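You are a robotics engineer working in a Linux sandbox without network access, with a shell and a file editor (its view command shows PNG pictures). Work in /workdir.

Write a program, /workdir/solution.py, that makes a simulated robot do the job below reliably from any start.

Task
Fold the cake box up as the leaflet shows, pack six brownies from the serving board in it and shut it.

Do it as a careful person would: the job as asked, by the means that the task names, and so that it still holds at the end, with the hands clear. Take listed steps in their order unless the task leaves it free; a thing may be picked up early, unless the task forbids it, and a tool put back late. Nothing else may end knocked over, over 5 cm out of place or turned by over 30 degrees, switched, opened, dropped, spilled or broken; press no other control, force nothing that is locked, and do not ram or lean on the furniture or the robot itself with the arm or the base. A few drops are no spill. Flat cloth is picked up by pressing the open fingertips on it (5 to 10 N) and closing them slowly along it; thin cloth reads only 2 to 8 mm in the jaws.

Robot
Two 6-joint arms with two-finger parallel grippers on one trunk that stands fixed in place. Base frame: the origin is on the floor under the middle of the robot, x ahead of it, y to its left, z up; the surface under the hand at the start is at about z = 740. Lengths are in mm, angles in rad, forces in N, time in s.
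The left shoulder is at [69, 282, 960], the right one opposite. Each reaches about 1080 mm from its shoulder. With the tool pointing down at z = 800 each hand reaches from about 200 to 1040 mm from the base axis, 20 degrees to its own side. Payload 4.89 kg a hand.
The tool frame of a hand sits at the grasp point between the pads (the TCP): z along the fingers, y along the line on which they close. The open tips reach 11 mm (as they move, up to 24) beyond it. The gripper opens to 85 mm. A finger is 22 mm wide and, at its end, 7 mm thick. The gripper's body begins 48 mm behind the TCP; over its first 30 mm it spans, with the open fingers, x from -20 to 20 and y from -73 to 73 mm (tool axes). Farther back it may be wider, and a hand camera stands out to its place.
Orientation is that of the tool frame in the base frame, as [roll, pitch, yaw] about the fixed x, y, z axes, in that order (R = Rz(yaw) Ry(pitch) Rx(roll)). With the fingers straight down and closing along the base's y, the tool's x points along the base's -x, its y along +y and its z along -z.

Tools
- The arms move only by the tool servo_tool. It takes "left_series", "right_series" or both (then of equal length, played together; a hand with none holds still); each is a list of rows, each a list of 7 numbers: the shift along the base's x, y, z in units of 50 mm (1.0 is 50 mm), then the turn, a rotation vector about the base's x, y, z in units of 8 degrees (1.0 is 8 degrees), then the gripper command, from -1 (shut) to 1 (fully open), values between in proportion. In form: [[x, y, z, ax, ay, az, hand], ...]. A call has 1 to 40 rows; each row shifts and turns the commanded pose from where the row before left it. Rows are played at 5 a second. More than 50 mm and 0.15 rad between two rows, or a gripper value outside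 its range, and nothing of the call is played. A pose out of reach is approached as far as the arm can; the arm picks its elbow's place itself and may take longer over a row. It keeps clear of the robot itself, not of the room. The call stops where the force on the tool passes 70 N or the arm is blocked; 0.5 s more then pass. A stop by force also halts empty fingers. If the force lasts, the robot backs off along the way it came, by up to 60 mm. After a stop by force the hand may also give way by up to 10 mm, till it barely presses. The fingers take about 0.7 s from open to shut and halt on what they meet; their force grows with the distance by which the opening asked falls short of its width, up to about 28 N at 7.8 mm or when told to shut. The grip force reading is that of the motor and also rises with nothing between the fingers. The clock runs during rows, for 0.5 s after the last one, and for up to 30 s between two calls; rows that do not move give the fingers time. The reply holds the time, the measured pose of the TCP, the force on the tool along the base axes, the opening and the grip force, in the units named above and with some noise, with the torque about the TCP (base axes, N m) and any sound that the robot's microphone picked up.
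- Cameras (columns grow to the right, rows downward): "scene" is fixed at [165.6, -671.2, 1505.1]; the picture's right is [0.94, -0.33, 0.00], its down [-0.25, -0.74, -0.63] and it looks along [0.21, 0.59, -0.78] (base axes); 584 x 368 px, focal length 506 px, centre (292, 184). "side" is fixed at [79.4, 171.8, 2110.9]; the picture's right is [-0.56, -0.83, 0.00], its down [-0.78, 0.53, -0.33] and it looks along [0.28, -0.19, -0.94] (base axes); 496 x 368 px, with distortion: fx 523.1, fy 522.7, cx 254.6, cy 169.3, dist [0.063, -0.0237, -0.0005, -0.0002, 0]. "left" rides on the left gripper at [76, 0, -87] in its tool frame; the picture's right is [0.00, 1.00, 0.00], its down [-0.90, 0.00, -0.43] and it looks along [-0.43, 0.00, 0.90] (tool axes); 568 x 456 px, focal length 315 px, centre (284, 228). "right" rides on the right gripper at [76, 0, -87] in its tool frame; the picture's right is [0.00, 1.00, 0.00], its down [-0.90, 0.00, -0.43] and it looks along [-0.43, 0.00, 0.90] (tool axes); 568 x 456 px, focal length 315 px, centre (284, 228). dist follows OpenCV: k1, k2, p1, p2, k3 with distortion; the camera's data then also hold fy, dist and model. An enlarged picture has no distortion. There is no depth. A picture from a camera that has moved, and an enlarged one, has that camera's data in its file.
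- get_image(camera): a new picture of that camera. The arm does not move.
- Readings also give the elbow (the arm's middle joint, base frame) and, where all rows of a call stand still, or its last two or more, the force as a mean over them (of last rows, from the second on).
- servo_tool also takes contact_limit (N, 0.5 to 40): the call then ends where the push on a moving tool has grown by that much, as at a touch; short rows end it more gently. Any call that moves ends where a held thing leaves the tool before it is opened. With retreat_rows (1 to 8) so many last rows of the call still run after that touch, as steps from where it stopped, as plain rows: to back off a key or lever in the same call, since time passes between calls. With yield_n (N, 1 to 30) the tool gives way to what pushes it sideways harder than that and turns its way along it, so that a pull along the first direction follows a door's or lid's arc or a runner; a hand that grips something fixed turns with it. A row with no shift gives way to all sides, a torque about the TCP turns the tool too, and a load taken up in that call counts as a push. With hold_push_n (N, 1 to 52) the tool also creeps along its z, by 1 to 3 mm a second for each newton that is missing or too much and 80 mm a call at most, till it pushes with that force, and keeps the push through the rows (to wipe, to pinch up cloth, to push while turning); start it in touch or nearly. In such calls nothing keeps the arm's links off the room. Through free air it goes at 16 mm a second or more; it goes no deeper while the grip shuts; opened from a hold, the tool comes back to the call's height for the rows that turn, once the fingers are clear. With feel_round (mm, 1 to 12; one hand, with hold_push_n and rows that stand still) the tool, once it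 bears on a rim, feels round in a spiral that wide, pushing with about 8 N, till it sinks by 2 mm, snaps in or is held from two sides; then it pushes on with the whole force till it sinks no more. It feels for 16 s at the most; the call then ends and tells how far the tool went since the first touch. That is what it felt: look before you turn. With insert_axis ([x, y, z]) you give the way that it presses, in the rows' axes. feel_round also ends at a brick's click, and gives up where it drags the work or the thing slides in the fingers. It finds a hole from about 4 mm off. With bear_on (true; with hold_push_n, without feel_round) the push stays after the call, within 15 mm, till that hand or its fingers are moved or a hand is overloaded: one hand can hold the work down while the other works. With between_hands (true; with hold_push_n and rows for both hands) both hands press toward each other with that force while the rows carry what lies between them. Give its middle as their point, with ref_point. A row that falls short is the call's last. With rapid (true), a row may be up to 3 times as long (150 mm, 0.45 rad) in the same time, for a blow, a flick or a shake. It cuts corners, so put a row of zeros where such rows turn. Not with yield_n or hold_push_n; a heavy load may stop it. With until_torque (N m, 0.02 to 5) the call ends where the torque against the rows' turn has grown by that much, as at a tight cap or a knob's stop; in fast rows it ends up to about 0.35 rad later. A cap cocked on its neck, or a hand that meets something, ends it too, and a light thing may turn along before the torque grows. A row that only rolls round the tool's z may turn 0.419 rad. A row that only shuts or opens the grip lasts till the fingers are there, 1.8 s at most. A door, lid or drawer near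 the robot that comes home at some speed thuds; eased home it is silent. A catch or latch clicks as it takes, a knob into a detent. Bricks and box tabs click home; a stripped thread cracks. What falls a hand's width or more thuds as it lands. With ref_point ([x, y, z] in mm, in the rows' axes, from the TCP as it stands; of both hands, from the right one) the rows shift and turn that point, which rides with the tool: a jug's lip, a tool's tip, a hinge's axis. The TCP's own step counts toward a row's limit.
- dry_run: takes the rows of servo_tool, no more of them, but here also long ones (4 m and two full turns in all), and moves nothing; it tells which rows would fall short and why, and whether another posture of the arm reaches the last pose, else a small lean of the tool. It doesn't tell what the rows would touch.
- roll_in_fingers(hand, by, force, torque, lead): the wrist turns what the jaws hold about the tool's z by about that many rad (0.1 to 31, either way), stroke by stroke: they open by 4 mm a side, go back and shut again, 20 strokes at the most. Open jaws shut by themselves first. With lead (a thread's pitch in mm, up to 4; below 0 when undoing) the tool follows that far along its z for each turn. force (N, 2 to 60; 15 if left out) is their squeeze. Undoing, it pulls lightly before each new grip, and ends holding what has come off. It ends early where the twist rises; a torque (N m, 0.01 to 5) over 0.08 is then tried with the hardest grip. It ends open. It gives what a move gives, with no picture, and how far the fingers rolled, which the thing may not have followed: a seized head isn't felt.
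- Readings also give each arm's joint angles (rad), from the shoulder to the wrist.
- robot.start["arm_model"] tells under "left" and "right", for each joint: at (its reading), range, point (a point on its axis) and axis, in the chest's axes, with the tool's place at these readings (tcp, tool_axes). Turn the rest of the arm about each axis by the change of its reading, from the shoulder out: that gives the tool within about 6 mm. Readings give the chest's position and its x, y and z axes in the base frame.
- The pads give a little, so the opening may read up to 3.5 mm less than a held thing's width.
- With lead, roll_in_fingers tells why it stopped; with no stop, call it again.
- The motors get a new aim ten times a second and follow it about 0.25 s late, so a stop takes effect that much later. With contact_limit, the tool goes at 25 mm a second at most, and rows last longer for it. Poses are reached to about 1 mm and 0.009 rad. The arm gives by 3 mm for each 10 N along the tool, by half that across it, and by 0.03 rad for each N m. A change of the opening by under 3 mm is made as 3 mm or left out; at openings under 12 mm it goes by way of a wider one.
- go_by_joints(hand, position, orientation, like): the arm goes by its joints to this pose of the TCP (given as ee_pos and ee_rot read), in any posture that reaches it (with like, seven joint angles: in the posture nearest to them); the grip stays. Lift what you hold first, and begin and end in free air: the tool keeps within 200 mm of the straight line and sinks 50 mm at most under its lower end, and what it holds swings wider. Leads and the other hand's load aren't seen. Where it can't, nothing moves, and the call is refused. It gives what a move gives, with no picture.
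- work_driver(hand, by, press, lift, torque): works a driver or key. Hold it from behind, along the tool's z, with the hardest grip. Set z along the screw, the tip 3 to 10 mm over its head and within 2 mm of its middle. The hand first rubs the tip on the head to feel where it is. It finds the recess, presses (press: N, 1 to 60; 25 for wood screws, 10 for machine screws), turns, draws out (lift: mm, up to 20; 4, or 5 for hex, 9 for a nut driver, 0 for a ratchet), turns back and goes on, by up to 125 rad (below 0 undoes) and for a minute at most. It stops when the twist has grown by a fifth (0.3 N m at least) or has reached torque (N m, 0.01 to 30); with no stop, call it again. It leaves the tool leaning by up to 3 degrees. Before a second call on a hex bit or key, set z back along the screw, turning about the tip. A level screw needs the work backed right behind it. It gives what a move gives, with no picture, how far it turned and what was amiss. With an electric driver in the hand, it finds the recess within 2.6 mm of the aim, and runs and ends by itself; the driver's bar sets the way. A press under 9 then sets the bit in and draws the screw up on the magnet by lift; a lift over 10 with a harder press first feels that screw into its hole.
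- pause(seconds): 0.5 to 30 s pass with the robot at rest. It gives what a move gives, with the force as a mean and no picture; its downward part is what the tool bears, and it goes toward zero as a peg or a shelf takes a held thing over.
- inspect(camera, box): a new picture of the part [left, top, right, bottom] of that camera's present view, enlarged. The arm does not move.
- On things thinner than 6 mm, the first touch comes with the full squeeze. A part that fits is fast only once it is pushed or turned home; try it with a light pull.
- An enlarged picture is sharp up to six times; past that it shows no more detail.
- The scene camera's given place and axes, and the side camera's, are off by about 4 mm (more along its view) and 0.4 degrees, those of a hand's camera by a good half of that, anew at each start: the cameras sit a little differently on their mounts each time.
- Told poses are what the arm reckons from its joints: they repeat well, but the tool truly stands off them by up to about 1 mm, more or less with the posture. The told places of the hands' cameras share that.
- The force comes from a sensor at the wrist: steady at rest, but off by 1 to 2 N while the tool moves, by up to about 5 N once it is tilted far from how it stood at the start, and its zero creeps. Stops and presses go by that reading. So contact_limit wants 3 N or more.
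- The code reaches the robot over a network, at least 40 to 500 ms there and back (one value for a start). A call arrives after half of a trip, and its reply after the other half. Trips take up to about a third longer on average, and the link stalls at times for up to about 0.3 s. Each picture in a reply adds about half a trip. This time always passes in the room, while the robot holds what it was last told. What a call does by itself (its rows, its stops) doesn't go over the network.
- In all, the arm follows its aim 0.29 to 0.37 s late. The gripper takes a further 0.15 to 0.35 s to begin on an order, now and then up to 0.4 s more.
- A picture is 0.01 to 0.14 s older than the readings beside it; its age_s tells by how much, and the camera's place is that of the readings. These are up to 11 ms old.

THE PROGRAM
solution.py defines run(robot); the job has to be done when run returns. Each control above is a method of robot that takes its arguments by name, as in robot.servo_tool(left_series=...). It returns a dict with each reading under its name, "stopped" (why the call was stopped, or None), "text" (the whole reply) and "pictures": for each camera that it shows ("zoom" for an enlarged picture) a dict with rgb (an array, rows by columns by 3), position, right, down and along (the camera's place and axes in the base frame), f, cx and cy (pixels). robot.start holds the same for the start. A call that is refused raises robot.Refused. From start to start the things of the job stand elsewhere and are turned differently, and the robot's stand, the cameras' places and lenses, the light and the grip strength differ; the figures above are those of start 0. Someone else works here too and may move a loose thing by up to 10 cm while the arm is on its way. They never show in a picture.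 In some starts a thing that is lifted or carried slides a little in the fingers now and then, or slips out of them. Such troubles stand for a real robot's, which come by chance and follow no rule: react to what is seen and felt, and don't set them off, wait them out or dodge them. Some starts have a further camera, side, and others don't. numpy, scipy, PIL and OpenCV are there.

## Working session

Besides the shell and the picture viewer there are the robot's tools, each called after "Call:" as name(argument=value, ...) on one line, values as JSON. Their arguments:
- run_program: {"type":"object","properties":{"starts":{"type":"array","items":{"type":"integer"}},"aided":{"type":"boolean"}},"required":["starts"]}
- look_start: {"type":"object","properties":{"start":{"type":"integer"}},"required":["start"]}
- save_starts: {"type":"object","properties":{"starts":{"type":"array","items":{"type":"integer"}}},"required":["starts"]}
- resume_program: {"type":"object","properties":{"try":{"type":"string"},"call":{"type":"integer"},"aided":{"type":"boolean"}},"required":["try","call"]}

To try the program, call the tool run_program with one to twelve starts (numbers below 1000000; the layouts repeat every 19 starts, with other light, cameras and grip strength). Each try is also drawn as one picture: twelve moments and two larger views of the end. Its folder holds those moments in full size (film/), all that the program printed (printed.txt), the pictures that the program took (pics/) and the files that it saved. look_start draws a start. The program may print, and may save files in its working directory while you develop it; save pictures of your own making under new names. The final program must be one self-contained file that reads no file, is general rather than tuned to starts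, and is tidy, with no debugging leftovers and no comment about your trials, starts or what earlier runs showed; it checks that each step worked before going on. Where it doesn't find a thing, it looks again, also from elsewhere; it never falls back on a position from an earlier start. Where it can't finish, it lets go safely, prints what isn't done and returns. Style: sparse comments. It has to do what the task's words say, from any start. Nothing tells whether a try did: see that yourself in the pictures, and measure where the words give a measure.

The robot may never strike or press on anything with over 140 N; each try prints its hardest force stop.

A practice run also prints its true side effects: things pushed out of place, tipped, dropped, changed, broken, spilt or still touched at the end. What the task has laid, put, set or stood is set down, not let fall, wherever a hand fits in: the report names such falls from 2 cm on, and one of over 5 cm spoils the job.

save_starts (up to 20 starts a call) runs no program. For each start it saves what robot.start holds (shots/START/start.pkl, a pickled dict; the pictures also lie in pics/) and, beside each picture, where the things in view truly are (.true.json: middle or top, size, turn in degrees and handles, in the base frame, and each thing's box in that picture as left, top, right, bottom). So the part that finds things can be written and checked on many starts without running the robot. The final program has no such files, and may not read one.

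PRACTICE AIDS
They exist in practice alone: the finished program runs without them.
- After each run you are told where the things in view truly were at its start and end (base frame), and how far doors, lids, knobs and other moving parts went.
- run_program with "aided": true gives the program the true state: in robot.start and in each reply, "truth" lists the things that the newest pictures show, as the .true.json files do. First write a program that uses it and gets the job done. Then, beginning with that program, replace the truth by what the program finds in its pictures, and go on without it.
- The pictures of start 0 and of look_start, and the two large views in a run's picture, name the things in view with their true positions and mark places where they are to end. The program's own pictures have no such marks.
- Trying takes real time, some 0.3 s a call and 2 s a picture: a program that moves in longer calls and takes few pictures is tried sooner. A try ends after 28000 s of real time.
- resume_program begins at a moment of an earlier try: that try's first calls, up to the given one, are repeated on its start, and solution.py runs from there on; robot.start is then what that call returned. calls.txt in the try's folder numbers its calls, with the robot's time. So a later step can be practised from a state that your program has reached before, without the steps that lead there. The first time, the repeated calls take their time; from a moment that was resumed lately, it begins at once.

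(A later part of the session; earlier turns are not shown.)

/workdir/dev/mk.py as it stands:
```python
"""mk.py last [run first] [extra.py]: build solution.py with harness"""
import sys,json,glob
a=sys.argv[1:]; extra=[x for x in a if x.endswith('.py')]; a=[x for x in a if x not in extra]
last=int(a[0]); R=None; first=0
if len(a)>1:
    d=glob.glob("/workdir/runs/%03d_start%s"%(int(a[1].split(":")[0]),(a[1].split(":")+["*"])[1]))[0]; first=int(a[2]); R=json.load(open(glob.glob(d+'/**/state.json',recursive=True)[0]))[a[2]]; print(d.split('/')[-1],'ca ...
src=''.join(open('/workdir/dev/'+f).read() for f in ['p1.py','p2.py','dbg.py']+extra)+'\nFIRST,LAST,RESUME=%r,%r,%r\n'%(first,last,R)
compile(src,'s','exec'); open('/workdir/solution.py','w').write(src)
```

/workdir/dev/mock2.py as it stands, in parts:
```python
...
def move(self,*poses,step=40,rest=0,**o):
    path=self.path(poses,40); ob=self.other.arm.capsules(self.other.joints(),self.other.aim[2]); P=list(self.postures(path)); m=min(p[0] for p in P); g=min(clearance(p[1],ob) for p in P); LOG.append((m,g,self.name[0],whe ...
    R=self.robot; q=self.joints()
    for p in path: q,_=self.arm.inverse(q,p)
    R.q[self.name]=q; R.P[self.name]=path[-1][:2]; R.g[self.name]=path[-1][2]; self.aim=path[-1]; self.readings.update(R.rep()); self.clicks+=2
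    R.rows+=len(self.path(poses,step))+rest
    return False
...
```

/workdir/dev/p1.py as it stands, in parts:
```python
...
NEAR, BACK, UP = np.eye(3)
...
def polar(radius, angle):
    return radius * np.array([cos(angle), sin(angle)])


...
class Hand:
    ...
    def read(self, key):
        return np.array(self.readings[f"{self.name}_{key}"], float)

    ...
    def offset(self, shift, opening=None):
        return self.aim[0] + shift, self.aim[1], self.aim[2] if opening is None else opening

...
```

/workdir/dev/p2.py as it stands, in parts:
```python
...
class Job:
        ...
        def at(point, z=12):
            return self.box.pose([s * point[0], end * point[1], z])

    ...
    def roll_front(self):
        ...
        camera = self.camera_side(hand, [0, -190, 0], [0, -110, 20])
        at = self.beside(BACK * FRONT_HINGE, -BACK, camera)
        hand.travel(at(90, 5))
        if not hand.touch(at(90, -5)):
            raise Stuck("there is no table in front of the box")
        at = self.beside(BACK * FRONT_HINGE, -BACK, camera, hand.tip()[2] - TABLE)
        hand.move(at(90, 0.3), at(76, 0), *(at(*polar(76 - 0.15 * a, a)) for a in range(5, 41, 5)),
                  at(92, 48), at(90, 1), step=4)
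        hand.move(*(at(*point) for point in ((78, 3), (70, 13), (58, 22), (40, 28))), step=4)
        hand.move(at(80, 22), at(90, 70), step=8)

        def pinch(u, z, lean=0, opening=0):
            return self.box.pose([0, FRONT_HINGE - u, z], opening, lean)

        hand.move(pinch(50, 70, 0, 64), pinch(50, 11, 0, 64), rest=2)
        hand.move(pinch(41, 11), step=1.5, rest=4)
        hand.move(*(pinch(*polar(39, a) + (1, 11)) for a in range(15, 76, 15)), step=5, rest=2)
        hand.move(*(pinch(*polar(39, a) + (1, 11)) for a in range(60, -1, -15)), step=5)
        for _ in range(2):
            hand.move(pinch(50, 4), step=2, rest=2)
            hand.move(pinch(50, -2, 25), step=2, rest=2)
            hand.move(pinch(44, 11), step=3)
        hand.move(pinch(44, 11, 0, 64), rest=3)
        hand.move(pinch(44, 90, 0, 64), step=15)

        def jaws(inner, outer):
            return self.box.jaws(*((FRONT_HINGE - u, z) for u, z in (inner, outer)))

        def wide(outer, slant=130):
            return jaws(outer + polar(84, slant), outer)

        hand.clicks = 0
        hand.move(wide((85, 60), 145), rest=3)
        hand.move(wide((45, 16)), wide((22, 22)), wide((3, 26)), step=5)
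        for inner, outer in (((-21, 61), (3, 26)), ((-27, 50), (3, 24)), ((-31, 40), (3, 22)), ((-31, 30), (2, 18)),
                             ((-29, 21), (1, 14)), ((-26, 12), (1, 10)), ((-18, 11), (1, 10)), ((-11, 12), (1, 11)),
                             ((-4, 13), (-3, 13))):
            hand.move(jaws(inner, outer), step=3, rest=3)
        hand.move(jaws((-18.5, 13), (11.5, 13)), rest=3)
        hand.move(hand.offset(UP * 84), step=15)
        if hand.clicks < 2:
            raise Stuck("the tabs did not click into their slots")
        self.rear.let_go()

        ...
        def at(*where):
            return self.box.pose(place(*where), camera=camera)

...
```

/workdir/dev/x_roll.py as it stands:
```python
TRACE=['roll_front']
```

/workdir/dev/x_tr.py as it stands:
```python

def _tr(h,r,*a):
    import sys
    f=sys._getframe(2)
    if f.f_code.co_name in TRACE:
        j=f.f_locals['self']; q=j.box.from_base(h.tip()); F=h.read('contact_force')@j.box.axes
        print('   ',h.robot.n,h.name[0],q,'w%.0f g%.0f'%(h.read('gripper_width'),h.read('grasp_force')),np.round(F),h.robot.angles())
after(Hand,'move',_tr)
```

Call:
resume_program(try="052_start8", call=108, aided=true)

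```text
start 8: the program ran to its end; ended at 401 s after 35 calls; force stops 0; side effects: brownie box is still touched; picture: runs/053_start8/film.png
truly, at the start (base frame, mm): cake box middle [618.0, 30.0, 741.0], turned 125.0 degrees; brownie middle [895.0, 16.0, 759.0], turned -133.0 degrees; cake box inside top [616.0, 29.0, 743.0], turned 125.0 degrees; brownie middle [845.0, -36.0, 759.0], turned -140.0 degrees; brownie middle [739.0, -134.0, 759.0], turned -131.0 degrees; brownie middle [639.0, -238.0, 759.0], turned -134.0 degrees; brownie middle [795.0, -88.0, 759.0], turned -135.0 degrees; brownie middle [689.0, -186.0, 759.0], turned -138.0 degrees; cake box right front ear middle [649.0, 174.0, 741.0], turned to 0.0 degrees (shut 90.0, open 0.0); cake box right side middle [560.0, 113.0, 741.0], turned to 0.0 degrees (shut 90.0, open 0.0); cake box front wall middle [705.0, 90.0, 741.0], turned to -0.0 degrees (shut 90.0, open 0.0); cake box wall top middle [724.0, 103.0, 741.0], turned to 0.0 degrees (shut 90.0, open 0.0); cake box inner wall middle [742.0, 116.0, 741.0], turned to 0.0 degrees (shut 90.0, open 0.0); cake box left lid wing middle [497.0, -165.0, 741.0], turned to 0.0 degrees (shut 90.0, open 0.0); cake box right back ear middle [473.0, 53.0, 741.0], turned to 0.0 degrees (shut 90.0, open 0.0); cake box left front ear middle [763.0, 8.0, 741.0], turned to 0.0 degrees (shut 90.0, open 0.0)
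truly, at the end (base frame, mm): cake box middle [682.0, 78.0, 741.0], turned 135.0 degrees; brownie middle [895.0, 16.0, 759.0], turned -133.0 degrees; cake box inside top [681.0, 77.0, 743.0], turned 135.0 degrees; brownie middle [845.0, -36.0, 759.0], turned -140.0 degrees; brownie middle [739.0, -134.0, 759.0], turned -131.0 degrees; brownie middle [639.0, -238.0, 759.0], turned -134.0 degrees; brownie middle [795.0, -88.0, 759.0], turned -135.0 degrees; brownie middle [689.0, -186.0, 759.0], turned -138.0 degrees; cake box back wall middle [607.0, 3.0, 741.0], turned to 0.5 degrees (shut 90.0, open 0.0); cake box right back ear middle [578.0, 60.0, 762.0], turned to 81.7 degrees (shut 90.0, open 0.0); cake box left back ear middle [664.0, -26.0, 762.0], turned to 81.2 degrees (shut 90.0, open 0.0); cake box inner wall middle [749.0, 145.0, 790.0], turned to 56.7 degrees (shut 90.0, open 0.0); cake box wall top middle [760.0, 156.0, 776.0], turned to 36.5 degrees (shut 90.0, open 0.0); cake box front wall middle [752.0, 148.0, 757.0], turned to 52.2 degrees (shut 90.0, open 0.0); cake box right side middle [624.0, 136.0, 761.0], turned to 86.7 degrees (shut 90.0, open 0.0); cake box left side middle [741.0, 19.0, 761.0], turned to 85.1 degrees (shut 90.0, open 0.0)
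truly, parts that move: cake box right front ear turns from 90 (shut) to 0 (open) degrees: 0 at the start, -44.6 to 159.2 on the way, 84.4 at the end; cake box right side turns from 90 (shut) to 0 (open) degrees: 0 at the start, 0 to 151 on the way, 86.7 at the end; cake box front wall turns from 90 (shut) to 0 (open) degrees: -0 at the start, -0.3 to 91.3 on the way, 52.2 at the end; cake box wall top turns from 90 (shut) to 0 (open) degrees: 0 at the start, 0 to 68.7 on the way, 36.5 at the end; cake box inner wall turns from 90 (shut) to 0 (open) degrees: 0 at the start, -1.5 to 99.6 on the way, 56.7 at the end; cake box left lid wing turns from 90 (shut) to 0 (open) degrees: 0 at the start, 0 to 0 on the way, 0 at the end; cake box right back ear turns from 90 (shut) to 0 (open) degrees: 0 at the start, -44.6 to 158.3 on the way, 81.7 at the end; cake box left front ear turns from 90 (shut) to 0 (open) degrees: 0 at the start, -25.4 to 155.4 on the way, 83.3 at the end
p=21
    121 l [   0.3 -125.9   15.8] w3 g9 [4. 2. 4.] bw=1 fw=11 inw=14 Lbe=81 Lfe=80 Rbe=82 Rfe=82 wtop=64
    122 l [  -0.1 -130.7    7.7] w6 g12 [ 2. 15.  3.] bw=1 inw=27 Lbe=81 Lfe=80 Rbe=82 Rfe=82 wtop=57
    123 l [  -0.8 -130.8    6.4] w3 g10 [ 6. 14. 12.] bw=1 inw=69 Lbe=81 Lfe=80 Rbe=82 Rfe=82 wtop=45
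    124 l [  -0.8 -130.1   13.1] w3 g10 [-1.  2.  1.] bw=1 fw=9 inw=42 Lbe=81 Lfe=80 Rbe=82 Rfe=82 wtop=39
    125 l [  -0.5 -131.8    6.4] w3 g10 [-0. 12.  2.] bw=1 inw=50 Lbe=81 Lfe=80 Rbe=82 Rfe=82 wtop=38
    126 l [  -0.6 -131.3    6.3] w3 g10 [ 4. 13. 12.] bw=1 inw=72 Lbe=81 Lfe=80 Rbe=82 Rfe=82 wtop=42
    127 l [  -0.3 -130.3   13.7] w3 g9 [-3.  1.  0.] bw=1 fw=10 inw=42 Lbe=81 Lfe=80 Rbe=82 Rfe=82 wtop=38
    128 l [   0.6 -130.9   10.2] w64 g0 [-0. -0.  0.] bw=1 fw=10 inw=37 Lbe=81 Lfe=80 Rbe=82 Rfe=82 wtop=36
    129 l [   0.6 -130.1   89.4] w64 g0 [-0. -0. -0.] bw=1 fw=10 inw=37 Lbe=81 Ls=82 Rbe=82 Rs=85 wtop=36
    130 l [   0.8 -137.1   83.9] w84 g0 [-2. -0.  1.] bw=1 fw=10 inw=37 Lbe=81 Ls=82 Rbe=82 Rs=85 wtop=36
    131 l [  0.2 -64.9  60.3] w83 g0 [ 0. -4.  9.] fw=82 inw=38 Lbe=81 Lfe=88 Rbe=82 Rfe=88 wtop=50
    132 l [ -0.2 -78.2  43.8] w47 g0 [-0. -3.  3.] fw=80 inw=38 Lbe=81 Lfe=88 Rbe=82 Rfe=88 wtop=41
    133 l [ -0.8 -75.1  37.7] w43 g0 [-2. -2.  5.] fw=88 inw=41 Lbe=81 Lfe=92 Rbe=82 Rfe=90 wtop=45
    134 l [ -0.4 -73.8  32.2] w44 g2 [-1. -4.  6.] fw=91 inw=48 Lbe=81 Lfe=98 Rbe=82 Rfe=96 wtop=54
    135 l [ -0.8 -75.6  29.4] w42 g5 [-0. -8. 12.] fw=91 inw=65 Lbe=81 Lfe=96 Rbe=82 Rfe=99 wtop=52
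    136 l [ -1.1 -76.1  24.1] w41 g7 [ 1. -8. 14.] fw=91 inw=79 Lbe=81 Lfe=95 Rbe=82 Rfe=95 wtop=54
    137 l [ -1.5 -78.6  18.2] w45 g10 [  2. -11.  14.] fw=91 inw=89 Lbe=81 Lfe=94 Rbe=82 Rfe=94 wtop=56
    138 l [ -1.2 -80.6  15.2] w43 g9 [-1. -7. 10.] fw=91 inw=95 Lbe=81 Lfe=93 Rbe=82 Rfe=93 wtop=59
    139 l [ -1.3 -81.4  14.1] w41 g4 [-1. -0.  6.] fw=91 inw=97 Lbe=81 Lfe=92 Rbe=82 Rfe=92 wtop=61
    140 l [ -1.2 -82.7  14.9] w41 g5 [-3. -1.  5.] fw=91 inw=99 Lbe=81 Lfe=92 Rbe=82 Rfe=92 wtop=61
    141 l [ -1.2 -83.   15.7] w41 g4 [-2. -1.  7.] fw=91 inw=100 Lbe=81 Lfe=92 Rbe=82 Rfe=92 wtop=62
  STOP 142 stopped in row 4 (left hand): the held thing left the tool; the commanded pose is now the measured one
    143 l [ -0.1 -83.1  96.6] w30 g0 [ 0.  0. -0.] fw=52 inw=57 Lbe=81 Ls=85 Rbe=82 Rs=87 wtop=36
FAIL Stuck('the tabs did not click into their slots') call 143 fw=52 inw=57 Lbe=81 Ls=85 Rbe=82 Rs=87 wtop=36 [('roll_front', 783)]
```

```bash
cd /workdir/runs/053_start8; head -12 log.txt | cut -c1-120; ls film; tail -16 calls.txt | cut -c1-220
```

```text
  loc 111 l [0.1 1.2] -0.3 f34 Lbe=81 Lfe=80 Ls=85 Rbe=82 Rfe=82 Rs=88
    115 l [   0.  -187.5    1.5] w0 g21 [0. 0. 0.] inw=-1 Lbe=81 Ls=85 Rbe=82 Rs=88 wtop=12
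    116 l [   0.3 -139.    29.3] w0 g16 [ 0. -3.  1.] fw=10 inw=11 Lbe=81 Lfe=80 Rbe=82 Rfe=82 wtop=67
    117 l [   0.4 -187.5   70.6] w0 g21 [-0. -0.  0.] fw=1 inw=1 Lbe=81 Ls=85 Rbe=82 Rs=88 wtop=32
    118 l [   0.4 -135.9   10.9] w64 g0 [ 0. -0.  0.] fw=1 inw=1 Lbe=81 Lfe=80 Rbe=82 Rfe=82 wtop=32
    119 l [   0.4 -126.2   11.6] w3 g10 [1. 2. 2.] fw=5 inw=15 Lbe=81 Lfe=80 Rbe=82 Rfe=82 wtop=69
    120 l [  0.4 -97.6  49.5] w3 g10 [-1. -3. -6.] bw=2 fw=70 inw=-2 Lbe=81 Lfe=86 Rbe=82 Rfe=86 wtop=21
    121 l [   0.3 -125.9   15.8] w3 g9 [4. 2. 4.] bw=1 fw=11 inw=14 Lbe=81 Lfe=80 Rbe=82 Rfe=82 wtop=64
    122 l [  -0.1 -130.7    7.7] w6 g12 [ 2. 15.  3.] bw=1 inw=27 Lbe=81 Lfe=80 Rbe=82 Rfe=82 wtop=57
    123 l [  -0.8 -130.8    6.4] w3 g10 [ 6. 14. 12.] bw=1 inw=69 Lbe=81 Lfe=80 Rbe=82 Rfe=82 wtop=45
    124 l [  -0.8 -130.1   13.1] w3 g10 [-1.  2.  1.] bw=1 fw=9 inw=42 Lbe=81 Lfe=80 Rbe=82 Rfe=82 wtop=39
    125 l [  -0.5 -131.8    6.4] w3 g10 [-0. 12.  2.] bw=1 inw=50 Lbe=81 Lfe=80 Rbe=82 Rfe=82 wtop=38
00_0s.png
01_22s.png
02_52s.png
03_70s.png
04_93s.png
05_120s.png
06_144s.png
07_189s.png
08_230s.png
09_271s.png
10_350s.png
11_401s.png
128 369.0 s servo_tool
129 371.0 s servo_tool
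130 373.3 s servo_tool
131 377.8 s servo_tool
132 381.6 s servo_tool
133 383.5 s servo_tool
134 385.5 s servo_tool
135 388.0 s servo_tool
136 389.8 s servo_tool
137 391.5 s servo_tool
138 393.2 s servo_tool
139 395.0 s servo_tool
140 396.5 s servo_tool
141 398.0 s servo_tool
142 399.3 s servo_tool
143 400.6 s servo_tool
```

View /workdir/runs/053_start8/film.png

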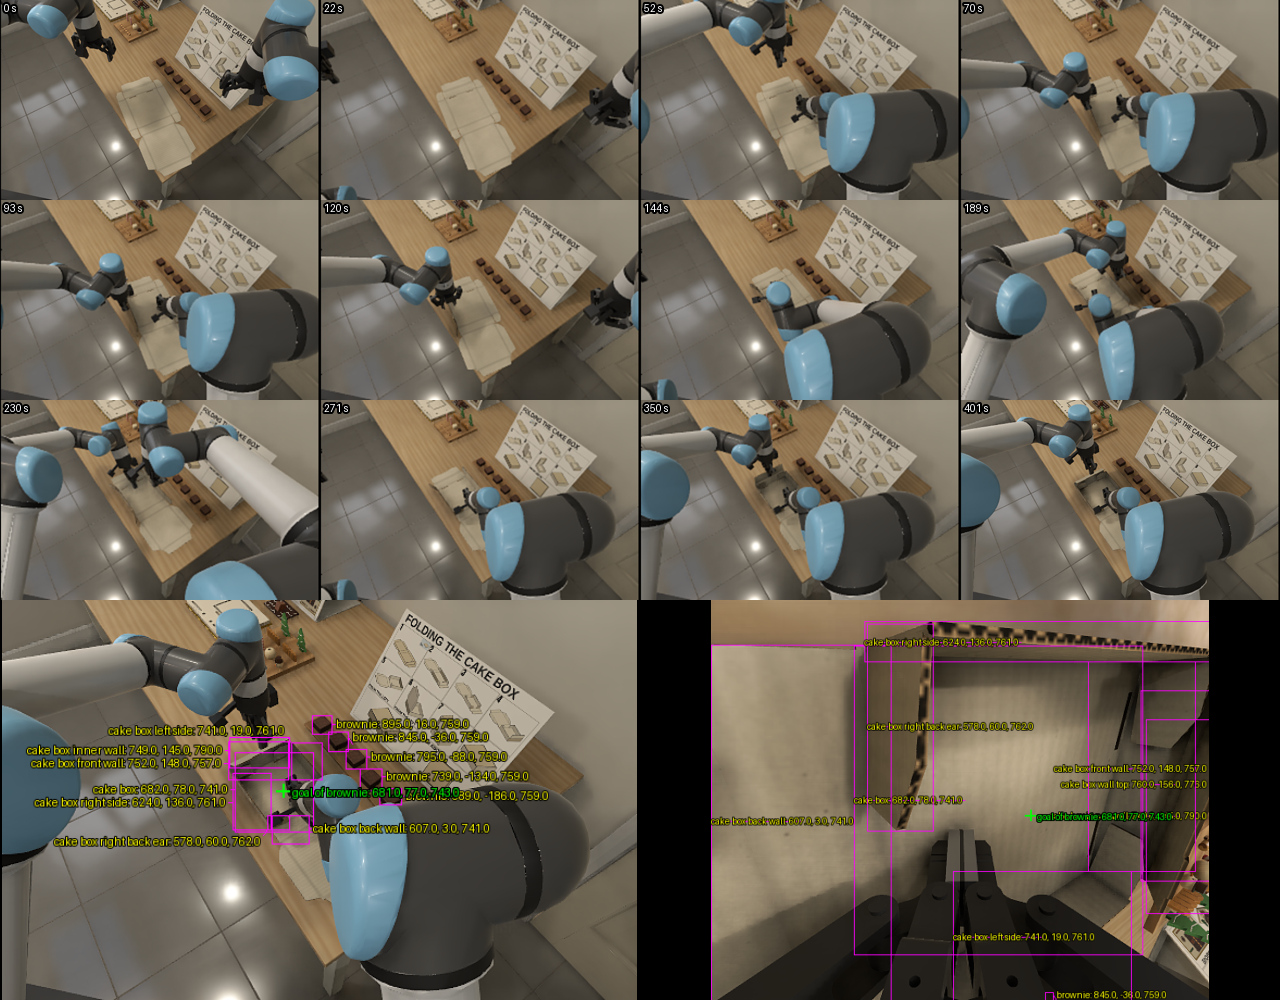

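```bash
cd /workdir/dev; python - <<'E'
s=open('p2.py').read()
a=s.index("        hand.move(*(pinch(*polar(39, a) + (1, 11)) for a in range(15, 76, 15))")
b=s.index("        def jaws(inner, outer):")
s=s[:a]+"""        for _ in range(2):
            hand.move(pinch(50, -3), step=2, rest=2)
            hand.move(pinch(50, -3, 28), step=2, rest=2)
            hand.move(pinch(44, 9, 10), step=3)
        hand.move(*(pinch(*polar(39, a) + (1, 11), 28) for a in range(10, 71, 15)), step=4, rest=3)
        hand.move(pinch(30, 38, 15), step=4)
        hand.move(pinch(30, 38, 15, 50), rest=3)
        hand.move(pinch(25, 100, 0, 64), step=15)

"""+s[b:]
a=s.index("        for inner, outer in (((-21, 61)")
b=s.index("            hand.move(jaws(inner, outer), step=3, rest=3)")
s=s[:a]+"""        for inner, outer in (((-33, 66), (3, 24)), ((-37, 47), (3, 18)), ((-36, 35), (3, 14)), ((-31, 25), (2, 11)),
                             ((-22, 16), (1, 9)), ((-14, 13), (1, 10)), ((-4, 13), (-3, 13))):
"""+s[b:]
s=s.replace("wide((45, 16)), wide((22, 22)), wide((3, 26))","wide((45, 12)), wide((22, 18)), wide((3, 24))")
open('p2.py','w').write(s)
E
python mk.py 3 52:8 3 x_tr.py x_roll.py
```

```text
052_start8 call 108
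```

Call:
resume_program(try="052_start8", call=108, aided=true)

```text
start 8: the program ran to its end; ended at 394 s after 32 calls; force stops 0; side effects: brownie box is still touched; picture: runs/054_start8/film.png
truly, at the start (base frame, mm): cake box middle [618.0, 30.0, 741.0], turned 125.0 degrees; brownie middle [895.0, 16.0, 759.0], turned -133.0 degrees; cake box inside top [616.0, 29.0, 743.0], turned 125.0 degrees; brownie middle [845.0, -36.0, 759.0], turned -140.0 degrees; brownie middle [739.0, -134.0, 759.0], turned -131.0 degrees; brownie middle [639.0, -238.0, 759.0], turned -134.0 degrees; brownie middle [795.0, -88.0, 759.0], turned -135.0 degrees; brownie middle [689.0, -186.0, 759.0], turned -138.0 degrees; cake box right front ear middle [649.0, 174.0, 741.0], turned to 0.0 degrees (shut 90.0, open 0.0); cake box right side middle [560.0, 113.0, 741.0], turned to 0.0 degrees (shut 90.0, open 0.0); cake box front wall middle [705.0, 90.0, 741.0], turned to -0.0 degrees (shut 90.0, open 0.0); cake box wall top middle [724.0, 103.0, 741.0], turned to 0.0 degrees (shut 90.0, open 0.0); cake box inner wall middle [742.0, 116.0, 741.0], turned to 0.0 degrees (shut 90.0, open 0.0); cake box left lid wing middle [497.0, -165.0, 741.0], turned to 0.0 degrees (shut 90.0, open 0.0); cake box right back ear middle [473.0, 53.0, 741.0], turned to 0.0 degrees (shut 90.0, open 0.0); cake box left front ear middle [763.0, 8.0, 741.0], turned to 0.0 degrees (shut 90.0, open 0.0)
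truly, at the end (base frame, mm): cake box middle [684.0, 81.0, 741.0], turned 136.0 degrees; brownie middle [895.0, 16.0, 759.0], turned -133.0 degrees; cake box inside top [683.0, 80.0, 743.0], turned 136.0 degrees; brownie middle [845.0, -36.0, 759.0], turned -140.0 degrees; brownie middle [739.0, -134.0, 759.0], turned -131.0 degrees; brownie middle [639.0, -238.0, 759.0], turned -134.0 degrees; brownie middle [795.0, -88.0, 759.0], turned -135.0 degrees; brownie middle [689.0, -186.0, 759.0], turned -138.0 degrees; cake box back wall middle [610.0, 5.0, 742.0], turned to 1.3 degrees (shut 90.0, open 0.0); cake box right back ear middle [580.0, 61.0, 762.0], turned to 81.5 degrees (shut 90.0, open 0.0); cake box left back ear middle [667.0, -24.0, 763.0], turned to 81.0 degrees (shut 90.0, open 0.0); cake box inner wall middle [757.0, 155.0, 789.0], turned to 59.5 degrees (shut 90.0, open 0.0); cake box wall top middle [765.0, 164.0, 772.0], turned to 28.2 degrees (shut 90.0, open 0.0); cake box front wall middle [754.0, 153.0, 755.0], turned to 43.4 degrees (shut 90.0, open 0.0); cake box right side middle [625.0, 138.0, 761.0], turned to 87.0 degrees (shut 90.0, open 0.0); cake box left side middle [744.0, 23.0, 761.0], turned to 84.7 degrees (shut 90.0, open 0.0)
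truly, parts that move: cake box right front ear turns from 90 (shut) to 0 (open) degrees: 0 at the start, 0 to 88.6 on the way, 88.6 at the end; cake box right side turns from 90 (shut) to 0 (open) degrees: 0 at the start, 0 to 87.7 on the way, 87 at the end; cake box front wall turns from 90 (shut) to 0 (open) degrees: -0 at the start, -0.4 to 79.2 on the way, 43.4 at the end; cake box wall top turns from 90 (shut) to 0 (open) degrees: 0 at the start, 0 to 68.7 on the way, 28.2 at the end; cake box inner wall turns from 90 (shut) to 0 (open) degrees: 0 at the start, -1.4 to 111.1 on the way, 59.5 at the end; cake box left lid wing turns from 90 (shut) to 0 (open) degrees: 0 at the start, 0 to 0 on the way, 0 at the end; cake box right back ear turns from 90 (shut) to 0 (open) degrees: 0 at the start, 0 to 81.8 on the way, 81.5 at the end; cake box left front ear turns from 90 (shut) to 0 (open) degrees: 0 at the start, 0 to 88.6 on the way, 88.6 at the end
FAIL Stuck('the tabs did not click into their slots') call 140 bw=1 fw=43 inw=60 Lbe=81 Ls=85 Rbe=82 Rs=87 wtop=28 [('roll_front', 782)]
```

```bash
cd /workdir/runs; tail -n +5 054*/log.txt | sed 's/[LR]be=[0-9]* //g' | cut -c1-110
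```

```text
    118 l [   0.3 -135.9   10.9] w64 g0 [ 0. -0.  0.] fw=1 inw=1 Lfe=80 Rfe=82 wtop=32
    119 l [   0.4 -126.2   11.6] w3 g10 [1. 2. 2.] fw=5 inw=15 Lfe=80 Rfe=82 wtop=69
    120 l [   0.3 -131.4    5.2] w4 g11 [ 4. 14. 18.] inw=53 Lfe=80 Rfe=82 wtop=34
    121 l [  -0.2 -130.1    6.3] w3 g10 [ 6. 18. 17.] inw=72 Lfe=80 Rfe=82 wtop=44
    122 l [  -0.2 -129.6    9.6] w3 g9 [-1.  1.  0.] fw=4 inw=51 Lfe=80 Rfe=82 wtop=45
    123 l [  -0.3 -131.8    4.2] w3 g9 [ 1. 12. 18.] inw=64 Lfe=80 Rfe=82 wtop=25
    124 l [  -0.3 -130.5    6.1] w3 g10 [ 7. 15. 21.] inw=75 Lfe=80 Rfe=82 wtop=42
    125 l [  -0.2 -130.1    8. ] w3 g10 [-2. -1.  0.] fw=2 inw=54 Lfe=80 Rfe=82 wtop=45
    126 l [   0.3 -100.9   45.3] w3 g9 [ 2. -1. -7.] bw=1 fw=67 inw=24 Lfe=85 Rfe=86 wtop=27
    127 l [   0.3 -115.3   36.5] w3 g10 [-0.  0. -2.] bw=1 fw=46 inw=30 Lfe=80 Rfe=82 wtop=29
    128 l [  -0.2 -115.1   36.9] w50 g0 [ 1.  0. -0.] bw=1 fw=32 inw=33 Lfe=80 Rfe=82 wtop=30
    129 l [   0.5 -110.6  100. ] w64 g0 [ 0. -0.  0.] bw=1 fw=32 inw=33 Ls=83 Rs=85 wtop=30
    130 l [   0.7 -135.9   83.4] w85 g0 [-1. -1.  1.] bw=1 fw=32 inw=33 Ls=83 Rs=85 wtop=30
    131 l [ -0.5 -64.3  56.4] w85 g2 [-1. -7.  2.] bw=1 fw=76 inw=33 Lfe=86 Rfe=87 wtop=30
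    132 l [ -0.8 -72.6  44.9] w56 g2 [-3. -4.  2.] bw=1 fw=79 inw=33 Lfe=87 Rfe=88 wtop=30
    133 l [ -0.9 -71.   33.4] w50 g2 [-1. -4.  4.] bw=1 fw=76 inw=44 Lfe=86 Rfe=87 wtop=39
    134 l [ -0.7 -71.1  24.7] w46 g4 [-1. -5.  4.] bw=1 fw=72 inw=54 Lfe=86 Rfe=86 wtop=49
    135 l [ -1.1 -73.8  21.4] w41 g11 [ 1. -4.  9.] fw=69 inw=70 Lfe=86 Rfe=86 wtop=44
    136 l [ -1.1 -73.7  18.5] w38 g24 [ 4.  5. 15.] fw=72 inw=89 Lfe=86 Rfe=86 wtop=29
    137 l [ -1.1 -74.5  16.1] w36 g20 [ 2. 12. 15.] fw=75 inw=100 Lfe=87 Rfe=87 wtop=22
    138 l [ -1.2 -77.5  12.7] w35 g22 [ 0. 10.  2.] fw=79 inw=111 Lfe=89 Rfe=89 wtop=19
    139 l [ -1.2 -77.7  13.6] w35 g12 [-0. 10.  5.] fw=78 inw=107 Lfe=89 Rfe=89 wtop=23
  STOP 140 stopped in row 6 (left hand): the held thing left the tool; the commanded pose is now the measured 
    140 l [ -0.8 -82.2  96.1] w28 g0 [-0. -0.  0.] bw=1 fw=43 inw=60 Ls=85 Rs=87 wtop=28
FAIL Stuck('the tabs did not click into their slots') call 140 bw=1 fw=43 inw=60 Ls=85 Rs=87 wtop=28 [('roll_f
```

```bash
cd /workdir/dev; python - <<'E'
s=open('p2.py').read()
a=s.index("        for inner, outer in (((-33, 66)")
b=s.index("            hand.move(jaws(inner, outer), step=3, rest=3)")
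s=s[:a]+"""        for inner, outer in (((-30, 64), (-2, 27)), ((-32, 47), (-2, 24)), ((-31, 37), (-1, 20)), ((-28, 27), (0, 16)),
                             ((-20, 20), (1, 14)), ((-13, 17), (1, 14)), ((-4, 16), (-3, 16))):
"""+s[b:]
s=s.replace("wide((22, 18)), wide((3, 24))","wide((22, 18)), wide((-2, 27))").replace("jaws((-18.5, 13), (11.5, 13))","jaws((-18.5, 16), (11.5, 16))")
open('p2.py','w').write(s)
E
python mk.py 3 52:8 3 x_tr.py x_roll.py
```

```text
052_start8 call 108
```

Call:
resume_program(try="052_start8", call=108, aided=true)

```text
start 8: the program ran to its end; ended at 395 s after 32 calls; force stops 0; side effects: brownie box is still touched; picture: runs/055_start8/film.png
truly, at the start (base frame, mm): cake box middle [618.0, 30.0, 741.0], turned 125.0 degrees; brownie middle [895.0, 16.0, 759.0], turned -133.0 degrees; cake box inside top [616.0, 29.0, 743.0], turned 125.0 degrees; brownie middle [845.0, -36.0, 759.0], turned -140.0 degrees; brownie middle [739.0, -134.0, 759.0], turned -131.0 degrees; brownie middle [639.0, -238.0, 759.0], turned -134.0 degrees; brownie middle [795.0, -88.0, 759.0], turned -135.0 degrees; brownie middle [689.0, -186.0, 759.0], turned -138.0 degrees; cake box right front ear middle [649.0, 174.0, 741.0], turned to 0.0 degrees (shut 90.0, open 0.0); cake box right side middle [560.0, 113.0, 741.0], turned to 0.0 degrees (shut 90.0, open 0.0); cake box front wall middle [705.0, 90.0, 741.0], turned to -0.0 degrees (shut 90.0, open 0.0); cake box wall top middle [724.0, 103.0, 741.0], turned to 0.0 degrees (shut 90.0, open 0.0); cake box inner wall middle [742.0, 116.0, 741.0], turned to 0.0 degrees (shut 90.0, open 0.0); cake box left lid wing middle [497.0, -165.0, 741.0], turned to 0.0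 degrees (shut 90.0, open 0.0); cake box right back ear middle [473.0, 53.0, 741.0], turned to 0.0 degrees (shut 90.0, open 0.0); cake box left front ear middle [763.0, 8.0, 741.0], turned to 0.0 degrees (shut 90.0, open 0.0)
truly, at the end (base frame, mm): cake box middle [682.0, 78.0, 741.0], turned 135.0 degrees; brownie middle [895.0, 16.0, 759.0], turned -133.0 degrees; cake box inside top [681.0, 77.0, 743.0], turned 135.0 degrees; brownie middle [845.0, -36.0, 759.0], turned -140.0 degrees; brownie middle [739.0, -134.0, 759.0], turned -131.0 degrees; brownie middle [639.0, -238.0, 759.0], turned -134.0 degrees; brownie middle [795.0, -88.0, 759.0], turned -135.0 degrees; brownie middle [689.0, -186.0, 759.0], turned -138.0 degrees; cake box back wall middle [607.0, 3.0, 741.0], turned to 0.5 degrees (shut 90.0, open 0.0); cake box right back ear middle [578.0, 59.0, 762.0], turned to 81.7 degrees (shut 90.0, open 0.0); cake box left back ear middle [664.0, -27.0, 762.0], turned to 81.2 degrees (shut 90.0, open 0.0); cake box inner wall middle [748.0, 145.0, 789.0], turned to 61.8 degrees (shut 90.0, open 0.0); cake box wall top middle [760.0, 157.0, 776.0], turned to 36.4 degrees (shut 90.0, open 0.0); cake box right side middle [623.0, 136.0, 761.0], turned to 87.3 degrees (shut 90.0, open 0.0); cake box left side middle [741.0, 19.0, 761.0], turned to 85.1 degrees (shut 90.0, open 0.0); cake box front wall middle [752.0, 148.0, 757.0], turned to 51.7 degrees (shut 90.0, open 0.0)
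truly, parts that move: cake box right front ear turns from 90 (shut) to 0 (open) degrees: 0 at the start, 0 to 97.4 on the way, 89.2 at the end; cake box right side turns from 90 (shut) to 0 (open) degrees: 0 at the start, 0 to 87.7 on the way, 87.3 at the end; cake box front wall turns from 90 (shut) to 0 (open) degrees: -0 at the start, -0.5 to 91.2 on the way, 51.7 at the end; cake box wall top turns from 90 (shut) to 0 (open) degrees: 0 at the start, 0 to 68.5 on the way, 36.4 at the end; cake box inner wall turns from 90 (shut) to 0 (open) degrees: 0 at the start, -1.4 to 116.6 on the way, 61.8 at the end; cake box left lid wing turns from 90 (shut) to 0 (open) degrees: 0 at the start, 0 to 0 on the way, 0 at the end; cake box right back ear turns from 90 (shut) to 0 (open) degrees: 0 at the start, 0 to 81.8 on the way, 81.7 at the end; cake box left front ear turns from 90 (shut) to 0 (open) degrees: 0 at the start, 0 to 95.9 on the way, 89.2 at the end
FAIL Stuck('the tabs did not click into their slots') call 140 fw=52 inw=62 Lbe=81 Ls=85 Rbe=82 Rs=87 wtop=36 [('roll_front', 782)]
```

```bash
cd /workdir/runs; tail -n +16 055*/log.txt | sed 's/[LR]be=[0-9]* //g' | cut -c1-110
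```

```text
    129 l [   0.1 -110.3   99.8] w65 g0 [ 0. -0. -0.] bw=1 fw=32 inw=33 Ls=83 Rs=85 wtop=30
    130 l [   0.7 -136.6   83.8] w85 g0 [-1. -1.  1.] bw=1 fw=32 inw=33 Ls=83 Rs=85 wtop=30
    131 l [ -0.3 -59.   57.8] w85 g2 [-1. -6.  0.] bw=1 fw=89 inw=33 Lfe=90 Rfe=89 wtop=30
    132 l [ -0.3 -71.9  45.1] w47 g2 [-1. -5.  2.] fw=91 inw=33 Lfe=93 Rfe=93 wtop=30
    133 l [ -0.6 -71.1  36.2] w38 g2 [-0. -5.  4.] fw=91 inw=44 Lfe=96 Rfe=97 wtop=41
  STOP 134 stopped in row 5 (left hand): the held thing left the tool; the commanded pose is now the measured 
    134 l [ -0.8 -71.9  30.4] w35 g1 [-1. -2.  2.] fw=90 inw=56 Lfe=96 Rfe=94 wtop=50
    135 l [ -0.6 -72.7  24.4] w31 g2 [-1. -1.  7.] fw=91 inw=75 Lfe=95 Rfe=95 wtop=49
    136 l [ -0.9 -76.8  20.4] w23 g6 [ 1. -1.  8.] fw=88 inw=94 Lfe=89 Rfe=89 wtop=52
    137 l [ -0.7 -79.4  16.8] w17 g6 [-2.  1.  4.] fw=89 inw=106 Lfe=89 Rfe=89 wtop=56
    138 l [ -0.7 -82.8  15.4] w9 g21 [-1. -4.  1.] fw=90 inw=117 Lfe=90 Rfe=90 wtop=63
    139 l [ -0.2 -81.9  16.7] w31 g0 [-0.  1.  2.] fw=87 inw=97 Lfe=89 Rfe=89 wtop=58
    140 l [  0.6 -82.   99.2] w30 g0 [ 0. -0. -0.] fw=52 inw=62 Ls=85 Rs=87 wtop=36
FAIL Stuck('the tabs did not click into their slots') call 140 fw=52 inw=62 Ls=85 Rs=87 wtop=36 [('roll_front'
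```

```bash
cd /workdir/dev; python - <<'E'
s=open('p2.py').read()
s=s.replace("""((-20, 20), (1, 14)), ((-13, 17), (1, 14)), ((-4, 16), (-3, 16))):
            hand.move(jaws(inner, outer), step=3, rest=3)
        hand.move(jaws((-18.5, 16), (11.5, 16)), rest=3)
""","""((-20, 21), (1, 17)), ((-13, 21), (1, 20))):
            hand.move(jaws(inner, outer), step=3, rest=3)
        hand.move(pinch(-3.5, 12), step=0.7, rest=3)
        hand.move(pinch(-3.5, 2), step=1.5, rest=3)
        hand.move(pinch(-3.5, 6, 0, 30), step=0.7, rest=3)
""")
open('p2.py','w').write(s)
E
python mk.py 3 52:8 3 x_tr.py x_roll.py
```

```text
052_start8 call 108
```

Call:
resume_program(try="052_start8", call=108, aided=true)

```text
start 8: the program ran to its end; ended at 402 s after 33 calls; force stops 0; side effects: brownie box is still touched; picture: runs/056_start8/film.png
truly, at the start (base frame, mm): cake box middle [618.0, 30.0, 741.0], turned 125.0 degrees; brownie middle [895.0, 16.0, 759.0], turned -133.0 degrees; cake box inside top [616.0, 29.0, 743.0], turned 125.0 degrees; brownie middle [845.0, -36.0, 759.0], turned -140.0 degrees; brownie middle [739.0, -134.0, 759.0], turned -131.0 degrees; brownie middle [639.0, -238.0, 759.0], turned -134.0 degrees; brownie middle [795.0, -88.0, 759.0], turned -135.0 degrees; brownie middle [689.0, -186.0, 759.0], turned -138.0 degrees; cake box right front ear middle [649.0, 174.0, 741.0], turned to 0.0 degrees (shut 90.0, open 0.0); cake box right side middle [560.0, 113.0, 741.0], turned to 0.0 degrees (shut 90.0, open 0.0); cake box front wall middle [705.0, 90.0, 741.0], turned to -0.0 degrees (shut 90.0, open 0.0); cake box wall top middle [724.0, 103.0, 741.0], turned to 0.0 degrees (shut 90.0, open 0.0); cake box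 inner wall middle [742.0, 116.0, 741.0], turned to 0.0 degrees (shut 90.0, open 0.0); cake box left lid wing middle [497.0, -165.0, 741.0], turned to 0.0 degrees (shut 90.0, open 0.0); cake box right back ear middle [473.0, 53.0, 741.0], turned to 0.0 degrees (shut 90.0, open 0.0); cake box left front ear middle [763.0, 8.0, 741.0], turned to 0.0 degrees (shut 90.0, open 0.0)
truly, at the end (base frame, mm): cake box middle [682.0, 78.0, 741.0], turned 135.0 degrees; brownie middle [895.0, 16.0, 759.0], turned -133.0 degrees; cake box inside top [681.0, 77.0, 743.0], turned 135.0 degrees; brownie middle [845.0, -36.0, 759.0], turned -140.0 degrees; brownie middle [739.0, -134.0, 759.0], turned -131.0 degrees; brownie middle [639.0, -238.0, 759.0], turned -134.0 degrees; brownie middle [795.0, -88.0, 759.0], turned -135.0 degrees; brownie middle [689.0, -186.0, 759.0], turned -138.0 degrees; cake box back wall middle [607.0, 2.0, 741.0], turned to 0.5 degrees (shut 90.0, open 0.0); cake box right back ear middle [578.0, 59.0, 762.0], turned to 81.7 degrees (shut 90.0, open 0.0); cake box left back ear middle [664.0, -27.0, 762.0], turned to 81.2 degrees (shut 90.0, open 0.0); cake box inner wall middle [747.0, 144.0, 787.0], turned to 68.1 degrees (shut 90.0, open 0.0); cake box wall top middle [760.0, 157.0, 776.0], turned to 36.7 degrees (shut 90.0, open 0.0); cake box front wall middle [751.0, 148.0, 757.0], turned to 51.8 degrees (shut 90.0, open 0.0); cake box right side middle [623.0, 136.0, 761.0], turned to 87.3 degrees (shut 90.0, open 0.0); cake box left side middle [741.0, 19.0, 761.0], turned to 85.1 degrees (shut 90.0, open 0.0)
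truly, parts that move: cake box right front ear turns from 90 (shut) to 0 (open) degrees: 0 at the start, 0 to 95.2 on the way, 89.3 at the end; cake box right side turns from 90 (shut) to 0 (open) degrees: 0 at the start, 0 to 87.7 on the way, 87.3 at the end; cake box front wall turns from 90 (shut) to 0 (open) degrees: -0 at the start, -0.4 to 91 on the way, 51.8 at the end; cake box wall top turns from 90 (shut) to 0 (open) degrees: 0 at the start, 0 to 69.1 on the way, 36.7 at the end; cake box inner wall turns from 90 (shut) to 0 (open) degrees: 0 at the start, -1.4 to 118.5 on the way, 68.1 at the end; cake box left lid wing turns from 90 (shut) to 0 (open) degrees: 0 at the start, 0 to 0 on the way, 0 at the end; cake box right back ear turns from 90 (shut) to 0 (open) degrees: 0 at the start, 0 to 81.8 on the way, 81.7 at the end; cake box left front ear turns from 90 (shut) to 0 (open) degrees: 0 at the start, 0 to 97.2 on the way, 89.2 at the end
FAIL Stuck('the tabs did not click into their slots') call 141 fw=52 inw=68 Lbe=81 Ls=85 Rbe=82 Rs=87 wtop=37 [('roll_front', 784)]
```

```bash
cd /workdir/runs; tail -n +20 056*/log.txt | sed 's/[LR]be=[0-9]* //g' | cut -c1-110
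```

```text
  STOP 133 stopped in row 6 (left hand): the held thing left the tool; the commanded pose is now the measured 
    133 l [ -0.6 -71.8  36.6] w38 g2 [-1. -2.  2.] fw=90 inw=43 Lfe=94 Rfe=93 wtop=43
    134 l [ -0.4 -71.2  31.2] w36 g1 [-1. -4.  5.] fw=91 inw=53 Lfe=97 Rfe=95 wtop=50
    135 l [ -0.5 -72.9  22.3] w33 g6 [-2. -4.  4.] fw=86 inw=75 Lfe=89 Rfe=89 wtop=53
    136 l [ -0.5 -76.3  20.7] w24 g6 [-1. -1.  3.] fw=88 inw=94 Lfe=89 Rfe=89 wtop=51
    137 l [ -0.5 -78.9  19.6] w18 g10 [-1.  2. -2.] fw=89 inw=106 Lfe=89 Rfe=89 wtop=52
    138 l [ -0.6 -82.7  18.9] w9 g26 [ 3. -1. 12.] fw=91 inw=118 Lfe=90 Rfe=90 wtop=61
    139 l [ -0.9 -82.7  17.5] w9 g26 [ 8.  1. 30.] fw=90 inw=117 Lfe=90 Rfe=90 wtop=62
    140 l [  0.2 -80.8   5.8] w31 g2 [ 1.  2. -0.] fw=88 inw=102 Lfe=89 Rfe=89 wtop=55
    141 l [  0.1 -80.8  90.1] w30 g0 [-0.  0.  0.] fw=52 inw=68 Ls=85 Rs=87 wtop=37
FAIL Stuck('the tabs did not click into their slots') call 141 fw=52 inw=68 Ls=85 Rs=87 wtop=37 [('roll_front'
```

```bash
cd /workdir/dev; python - <<'E'
s=open('p2.py').read()
a=s.index("        hand.move(pinch(-3.5, 12), step=0.7, rest=3)")
b=s.index("        hand.move(hand.offset(UP * 84), step=15)")
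s=s[:a]+"""
        def rocked(lean, opening):
            outer = (0, 41) + polar(22, lean - 90)
            return jaws(outer - polar(opening, lean), outer)

        for pose in ((10, 13), (20, 13), (28, 11), (28, 32)):
            hand.move(rocked(*pose), step=1, rest=3)
"""+s[b:]
open('p2.py','w').write(s)
E
python mk.py 3 52:8 3 x_tr.py x_roll.py
```

```text
052_start8 call 108
```

Call:
resume_program(try="052_start8", call=108, aided=true)

```text
start 8: the program ran to its end; ended at 402 s after 34 calls; force stops 0; side effects: brownie box is still touched; picture: runs/057_start8/film.png
truly, at the start (base frame, mm): cake box middle [618.0, 30.0, 741.0], turned 125.0 degrees; brownie middle [895.0, 16.0, 759.0], turned -133.0 degrees; cake box inside top [616.0, 29.0, 743.0], turned 125.0 degrees; brownie middle [845.0, -36.0, 759.0], turned -140.0 degrees; brownie middle [739.0, -134.0, 759.0], turned -131.0 degrees; brownie middle [639.0, -238.0, 759.0], turned -134.0 degrees; brownie middle [795.0, -88.0, 759.0], turned -135.0 degrees; brownie middle [689.0, -186.0, 759.0], turned -138.0 degrees; cake box right front ear middle [649.0, 174.0, 741.0], turned to 0.0 degrees (shut 90.0, open 0.0); cake box right side middle [560.0, 113.0, 741.0], turned to 0.0 degrees (shut 90.0, open 0.0); cake box front wall middle [705.0, 90.0, 741.0], turned to -0.0 degrees (shut 90.0, open 0.0); cake box wall top middle [724.0, 103.0, 741.0], turned to 0.0 degrees (shut 90.0, open 0.0); cake box inner wall middle [742.0, 116.0, 741.0], turned to 0.0 degrees (shut 90.0, open 0.0); cake box left lid wing middle [497.0, -165.0, 741.0], turned to 0.0 degrees (shut 90.0, open 0.0); cake box right back ear middle [473.0, 53.0, 741.0], turned to 0.0 degrees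 (shut 90.0, open 0.0); cake box left front ear middle [763.0, 8.0, 741.0], turned to 0.0 degrees (shut 90.0, open 0.0)
truly, at the end (base frame, mm): cake box middle [682.0, 78.0, 741.0], turned 135.0 degrees; brownie middle [895.0, 16.0, 759.0], turned -133.0 degrees; cake box inside top [680.0, 77.0, 743.0], turned 135.0 degrees; brownie middle [845.0, -36.0, 759.0], turned -140.0 degrees; brownie middle [739.0, -134.0, 759.0], turned -131.0 degrees; brownie middle [639.0, -238.0, 759.0], turned -134.0 degrees; brownie middle [795.0, -88.0, 759.0], turned -135.0 degrees; brownie middle [689.0, -186.0, 759.0], turned -138.0 degrees; cake box back wall middle [607.0, 2.0, 741.0], turned to 0.4 degrees (shut 90.0, open 0.0); cake box right back ear middle [578.0, 59.0, 762.0], turned to 81.7 degrees (shut 90.0, open 0.0); cake box left back ear middle [664.0, -26.0, 762.0], turned to 81.1 degrees (shut 90.0, open 0.0); cake box inner wall middle [749.0, 146.0, 789.0], turned to 67.7 degrees (shut 90.0, open 0.0); cake box wall top middle [760.0, 157.0, 776.0], turned to 28.0 degrees (shut 90.0, open 0.0); cake box right side middle [623.0, 136.0, 761.0], turned to 87.3 degrees (shut 90.0, open 0.0); cake box front wall middle [751.0, 149.0, 757.0], turned to 51.8 degrees (shut 90.0, open 0.0); cake box left side middle [741.0, 20.0, 761.0], turned to 85.1 degrees (shut 90.0, open 0.0)
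truly, parts that move: cake box right front ear turns from 90 (shut) to 0 (open) degrees: 0 at the start, 0 to 95.4 on the way, 89.5 at the end; cake box right side turns from 90 (shut) to 0 (open) degrees: 0 at the start, 0 to 87.7 on the way, 87.3 at the end; cake box front wall turns from 90 (shut) to 0 (open) degrees: -0 at the start, -0.4 to 91.1 on the way, 51.8 at the end; cake box wall top turns from 90 (shut) to 0 (open) degrees: 0 at the start, 0 to 68.6 on the way, 28 at the end; cake box inner wall turns from 90 (shut) to 0 (open) degrees: 0 at the start, -1.4 to 115.1 on the way, 67.7 at the end; cake box left lid wing turns from 90 (shut) to 0 (open) degrees: 0 at the start, 0 to 0 on the way, 0 at the end; cake box right back ear turns from 90 (shut) to 0 (open) degrees: 0 at the start, 0 to 81.8 on the way, 81.7 at the end; cake box left front ear turns from 90 (shut) to 0 (open) degrees: 0 at the start, 0 to 97.1 on the way, 89.5 at the end
FAIL Stuck('the tabs did not click into their slots') call 142 fw=52 inw=68 Lbe=81 Ls=85 Rbe=82 Rs=87 wtop=28 [('roll_front', 788)]
```

```bash
cd /workdir/runs; tail -n +22 057*/log.txt | sed 's/[LR]be=[0-9]* //g' | cut -c1-110
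```

```text
    134 l [ -0.5 -71.7  30.5] w35 g2 [-3. -3.  5.] fw=91 inw=54 Lfe=97 Rfe=95 wtop=50
  STOP 135 stopped in row 5 (left hand): the held thing left the tool; the commanded pose is now the measured 
    135 l [ -0.1 -73.   25.5] w31 g2 [-0. -1.  3.] fw=90 inw=73 Lfe=93 Rfe=93 wtop=51
    136 l [ -0.1 -76.9  22.2] w23 g3 [ 0. -1.  8.] fw=87 inw=90 Lfe=89 Rfe=89 wtop=54
    137 l [ -0.3 -79.3  20.5] w18 g10 [0. 2. 2.] fw=88 inw=103 Lfe=89 Rfe=89 wtop=55
    138 l [ -0.3 -83.3  19.8] w15 g4 [-0.  2.  4.] fw=90 inw=110 Lfe=90 Rfe=90 wtop=62
    139 l [ -0.2 -86.3  19.5] w16 g6 [1. 5. 4.] fw=90 inw=115 Lfe=90 Rfe=90 wtop=65
    140 l [ -0.1 -87.1  20.9] w18 g18 [ 2. 12.  6.] fw=90 inw=115 Lfe=90 Rfe=90 wtop=65
    141 l [  0.1 -82.7  14.8] w34 g2 [-0. -1.  1.] fw=89 inw=105 Lfe=90 Rfe=90 wtop=53
    142 l [  0.3 -81.7  97.8] w32 g0 [ 1. -0. -1.] fw=52 inw=68 Ls=85 Rs=87 wtop=28
FAIL Stuck('the tabs did not click into their slots') call 142 fw=52 inw=68 Ls=85 Rs=87 wtop=28 [('roll_front'
```

```bash
cd /workdir/dev; python - <<'E'
s=open('p2.py').read()
s=s.replace("((78, 3), (70, 13), (58, 22), (40, 28))), step=4)\n        hand.move(at(80, 22), at(90, 70), step=8)","((78, 3), (70, 13), (58, 22), (40, 28), (27, 27))), step=4)\n        hand.move(at(40, 28), at(80, 22), at(90, 70), step=8)")
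s=s.replace("""        for _ in range(2):
            hand.move(pinch(50, -3), step=2, rest=2)
            hand.move(pinch(50, -3, 28), step=2, rest=2)
            hand.move(pinch(44, 9, 10), step=3)
""","""        hand.move(pinch(50, 0, 15), pinch(50, -3, 28), step=2, rest=2)
""")
s=s.replace("for pose in ((10, 13), (20, 13), (28, 11), (28, 32)):\n            hand.move(rocked(*pose), step=1, rest=3)","for pose in ((8, 14), (16, 14), (24, 14), (24, 10), (24, 32)):\n            hand.move(rocked(*pose), step=0.6, rest=3)")
open('p2.py','w').write(s)
E
python mk.py 3 52:8 3 x_tr.py x_roll.py
```

```text
052_start8 call 108
```

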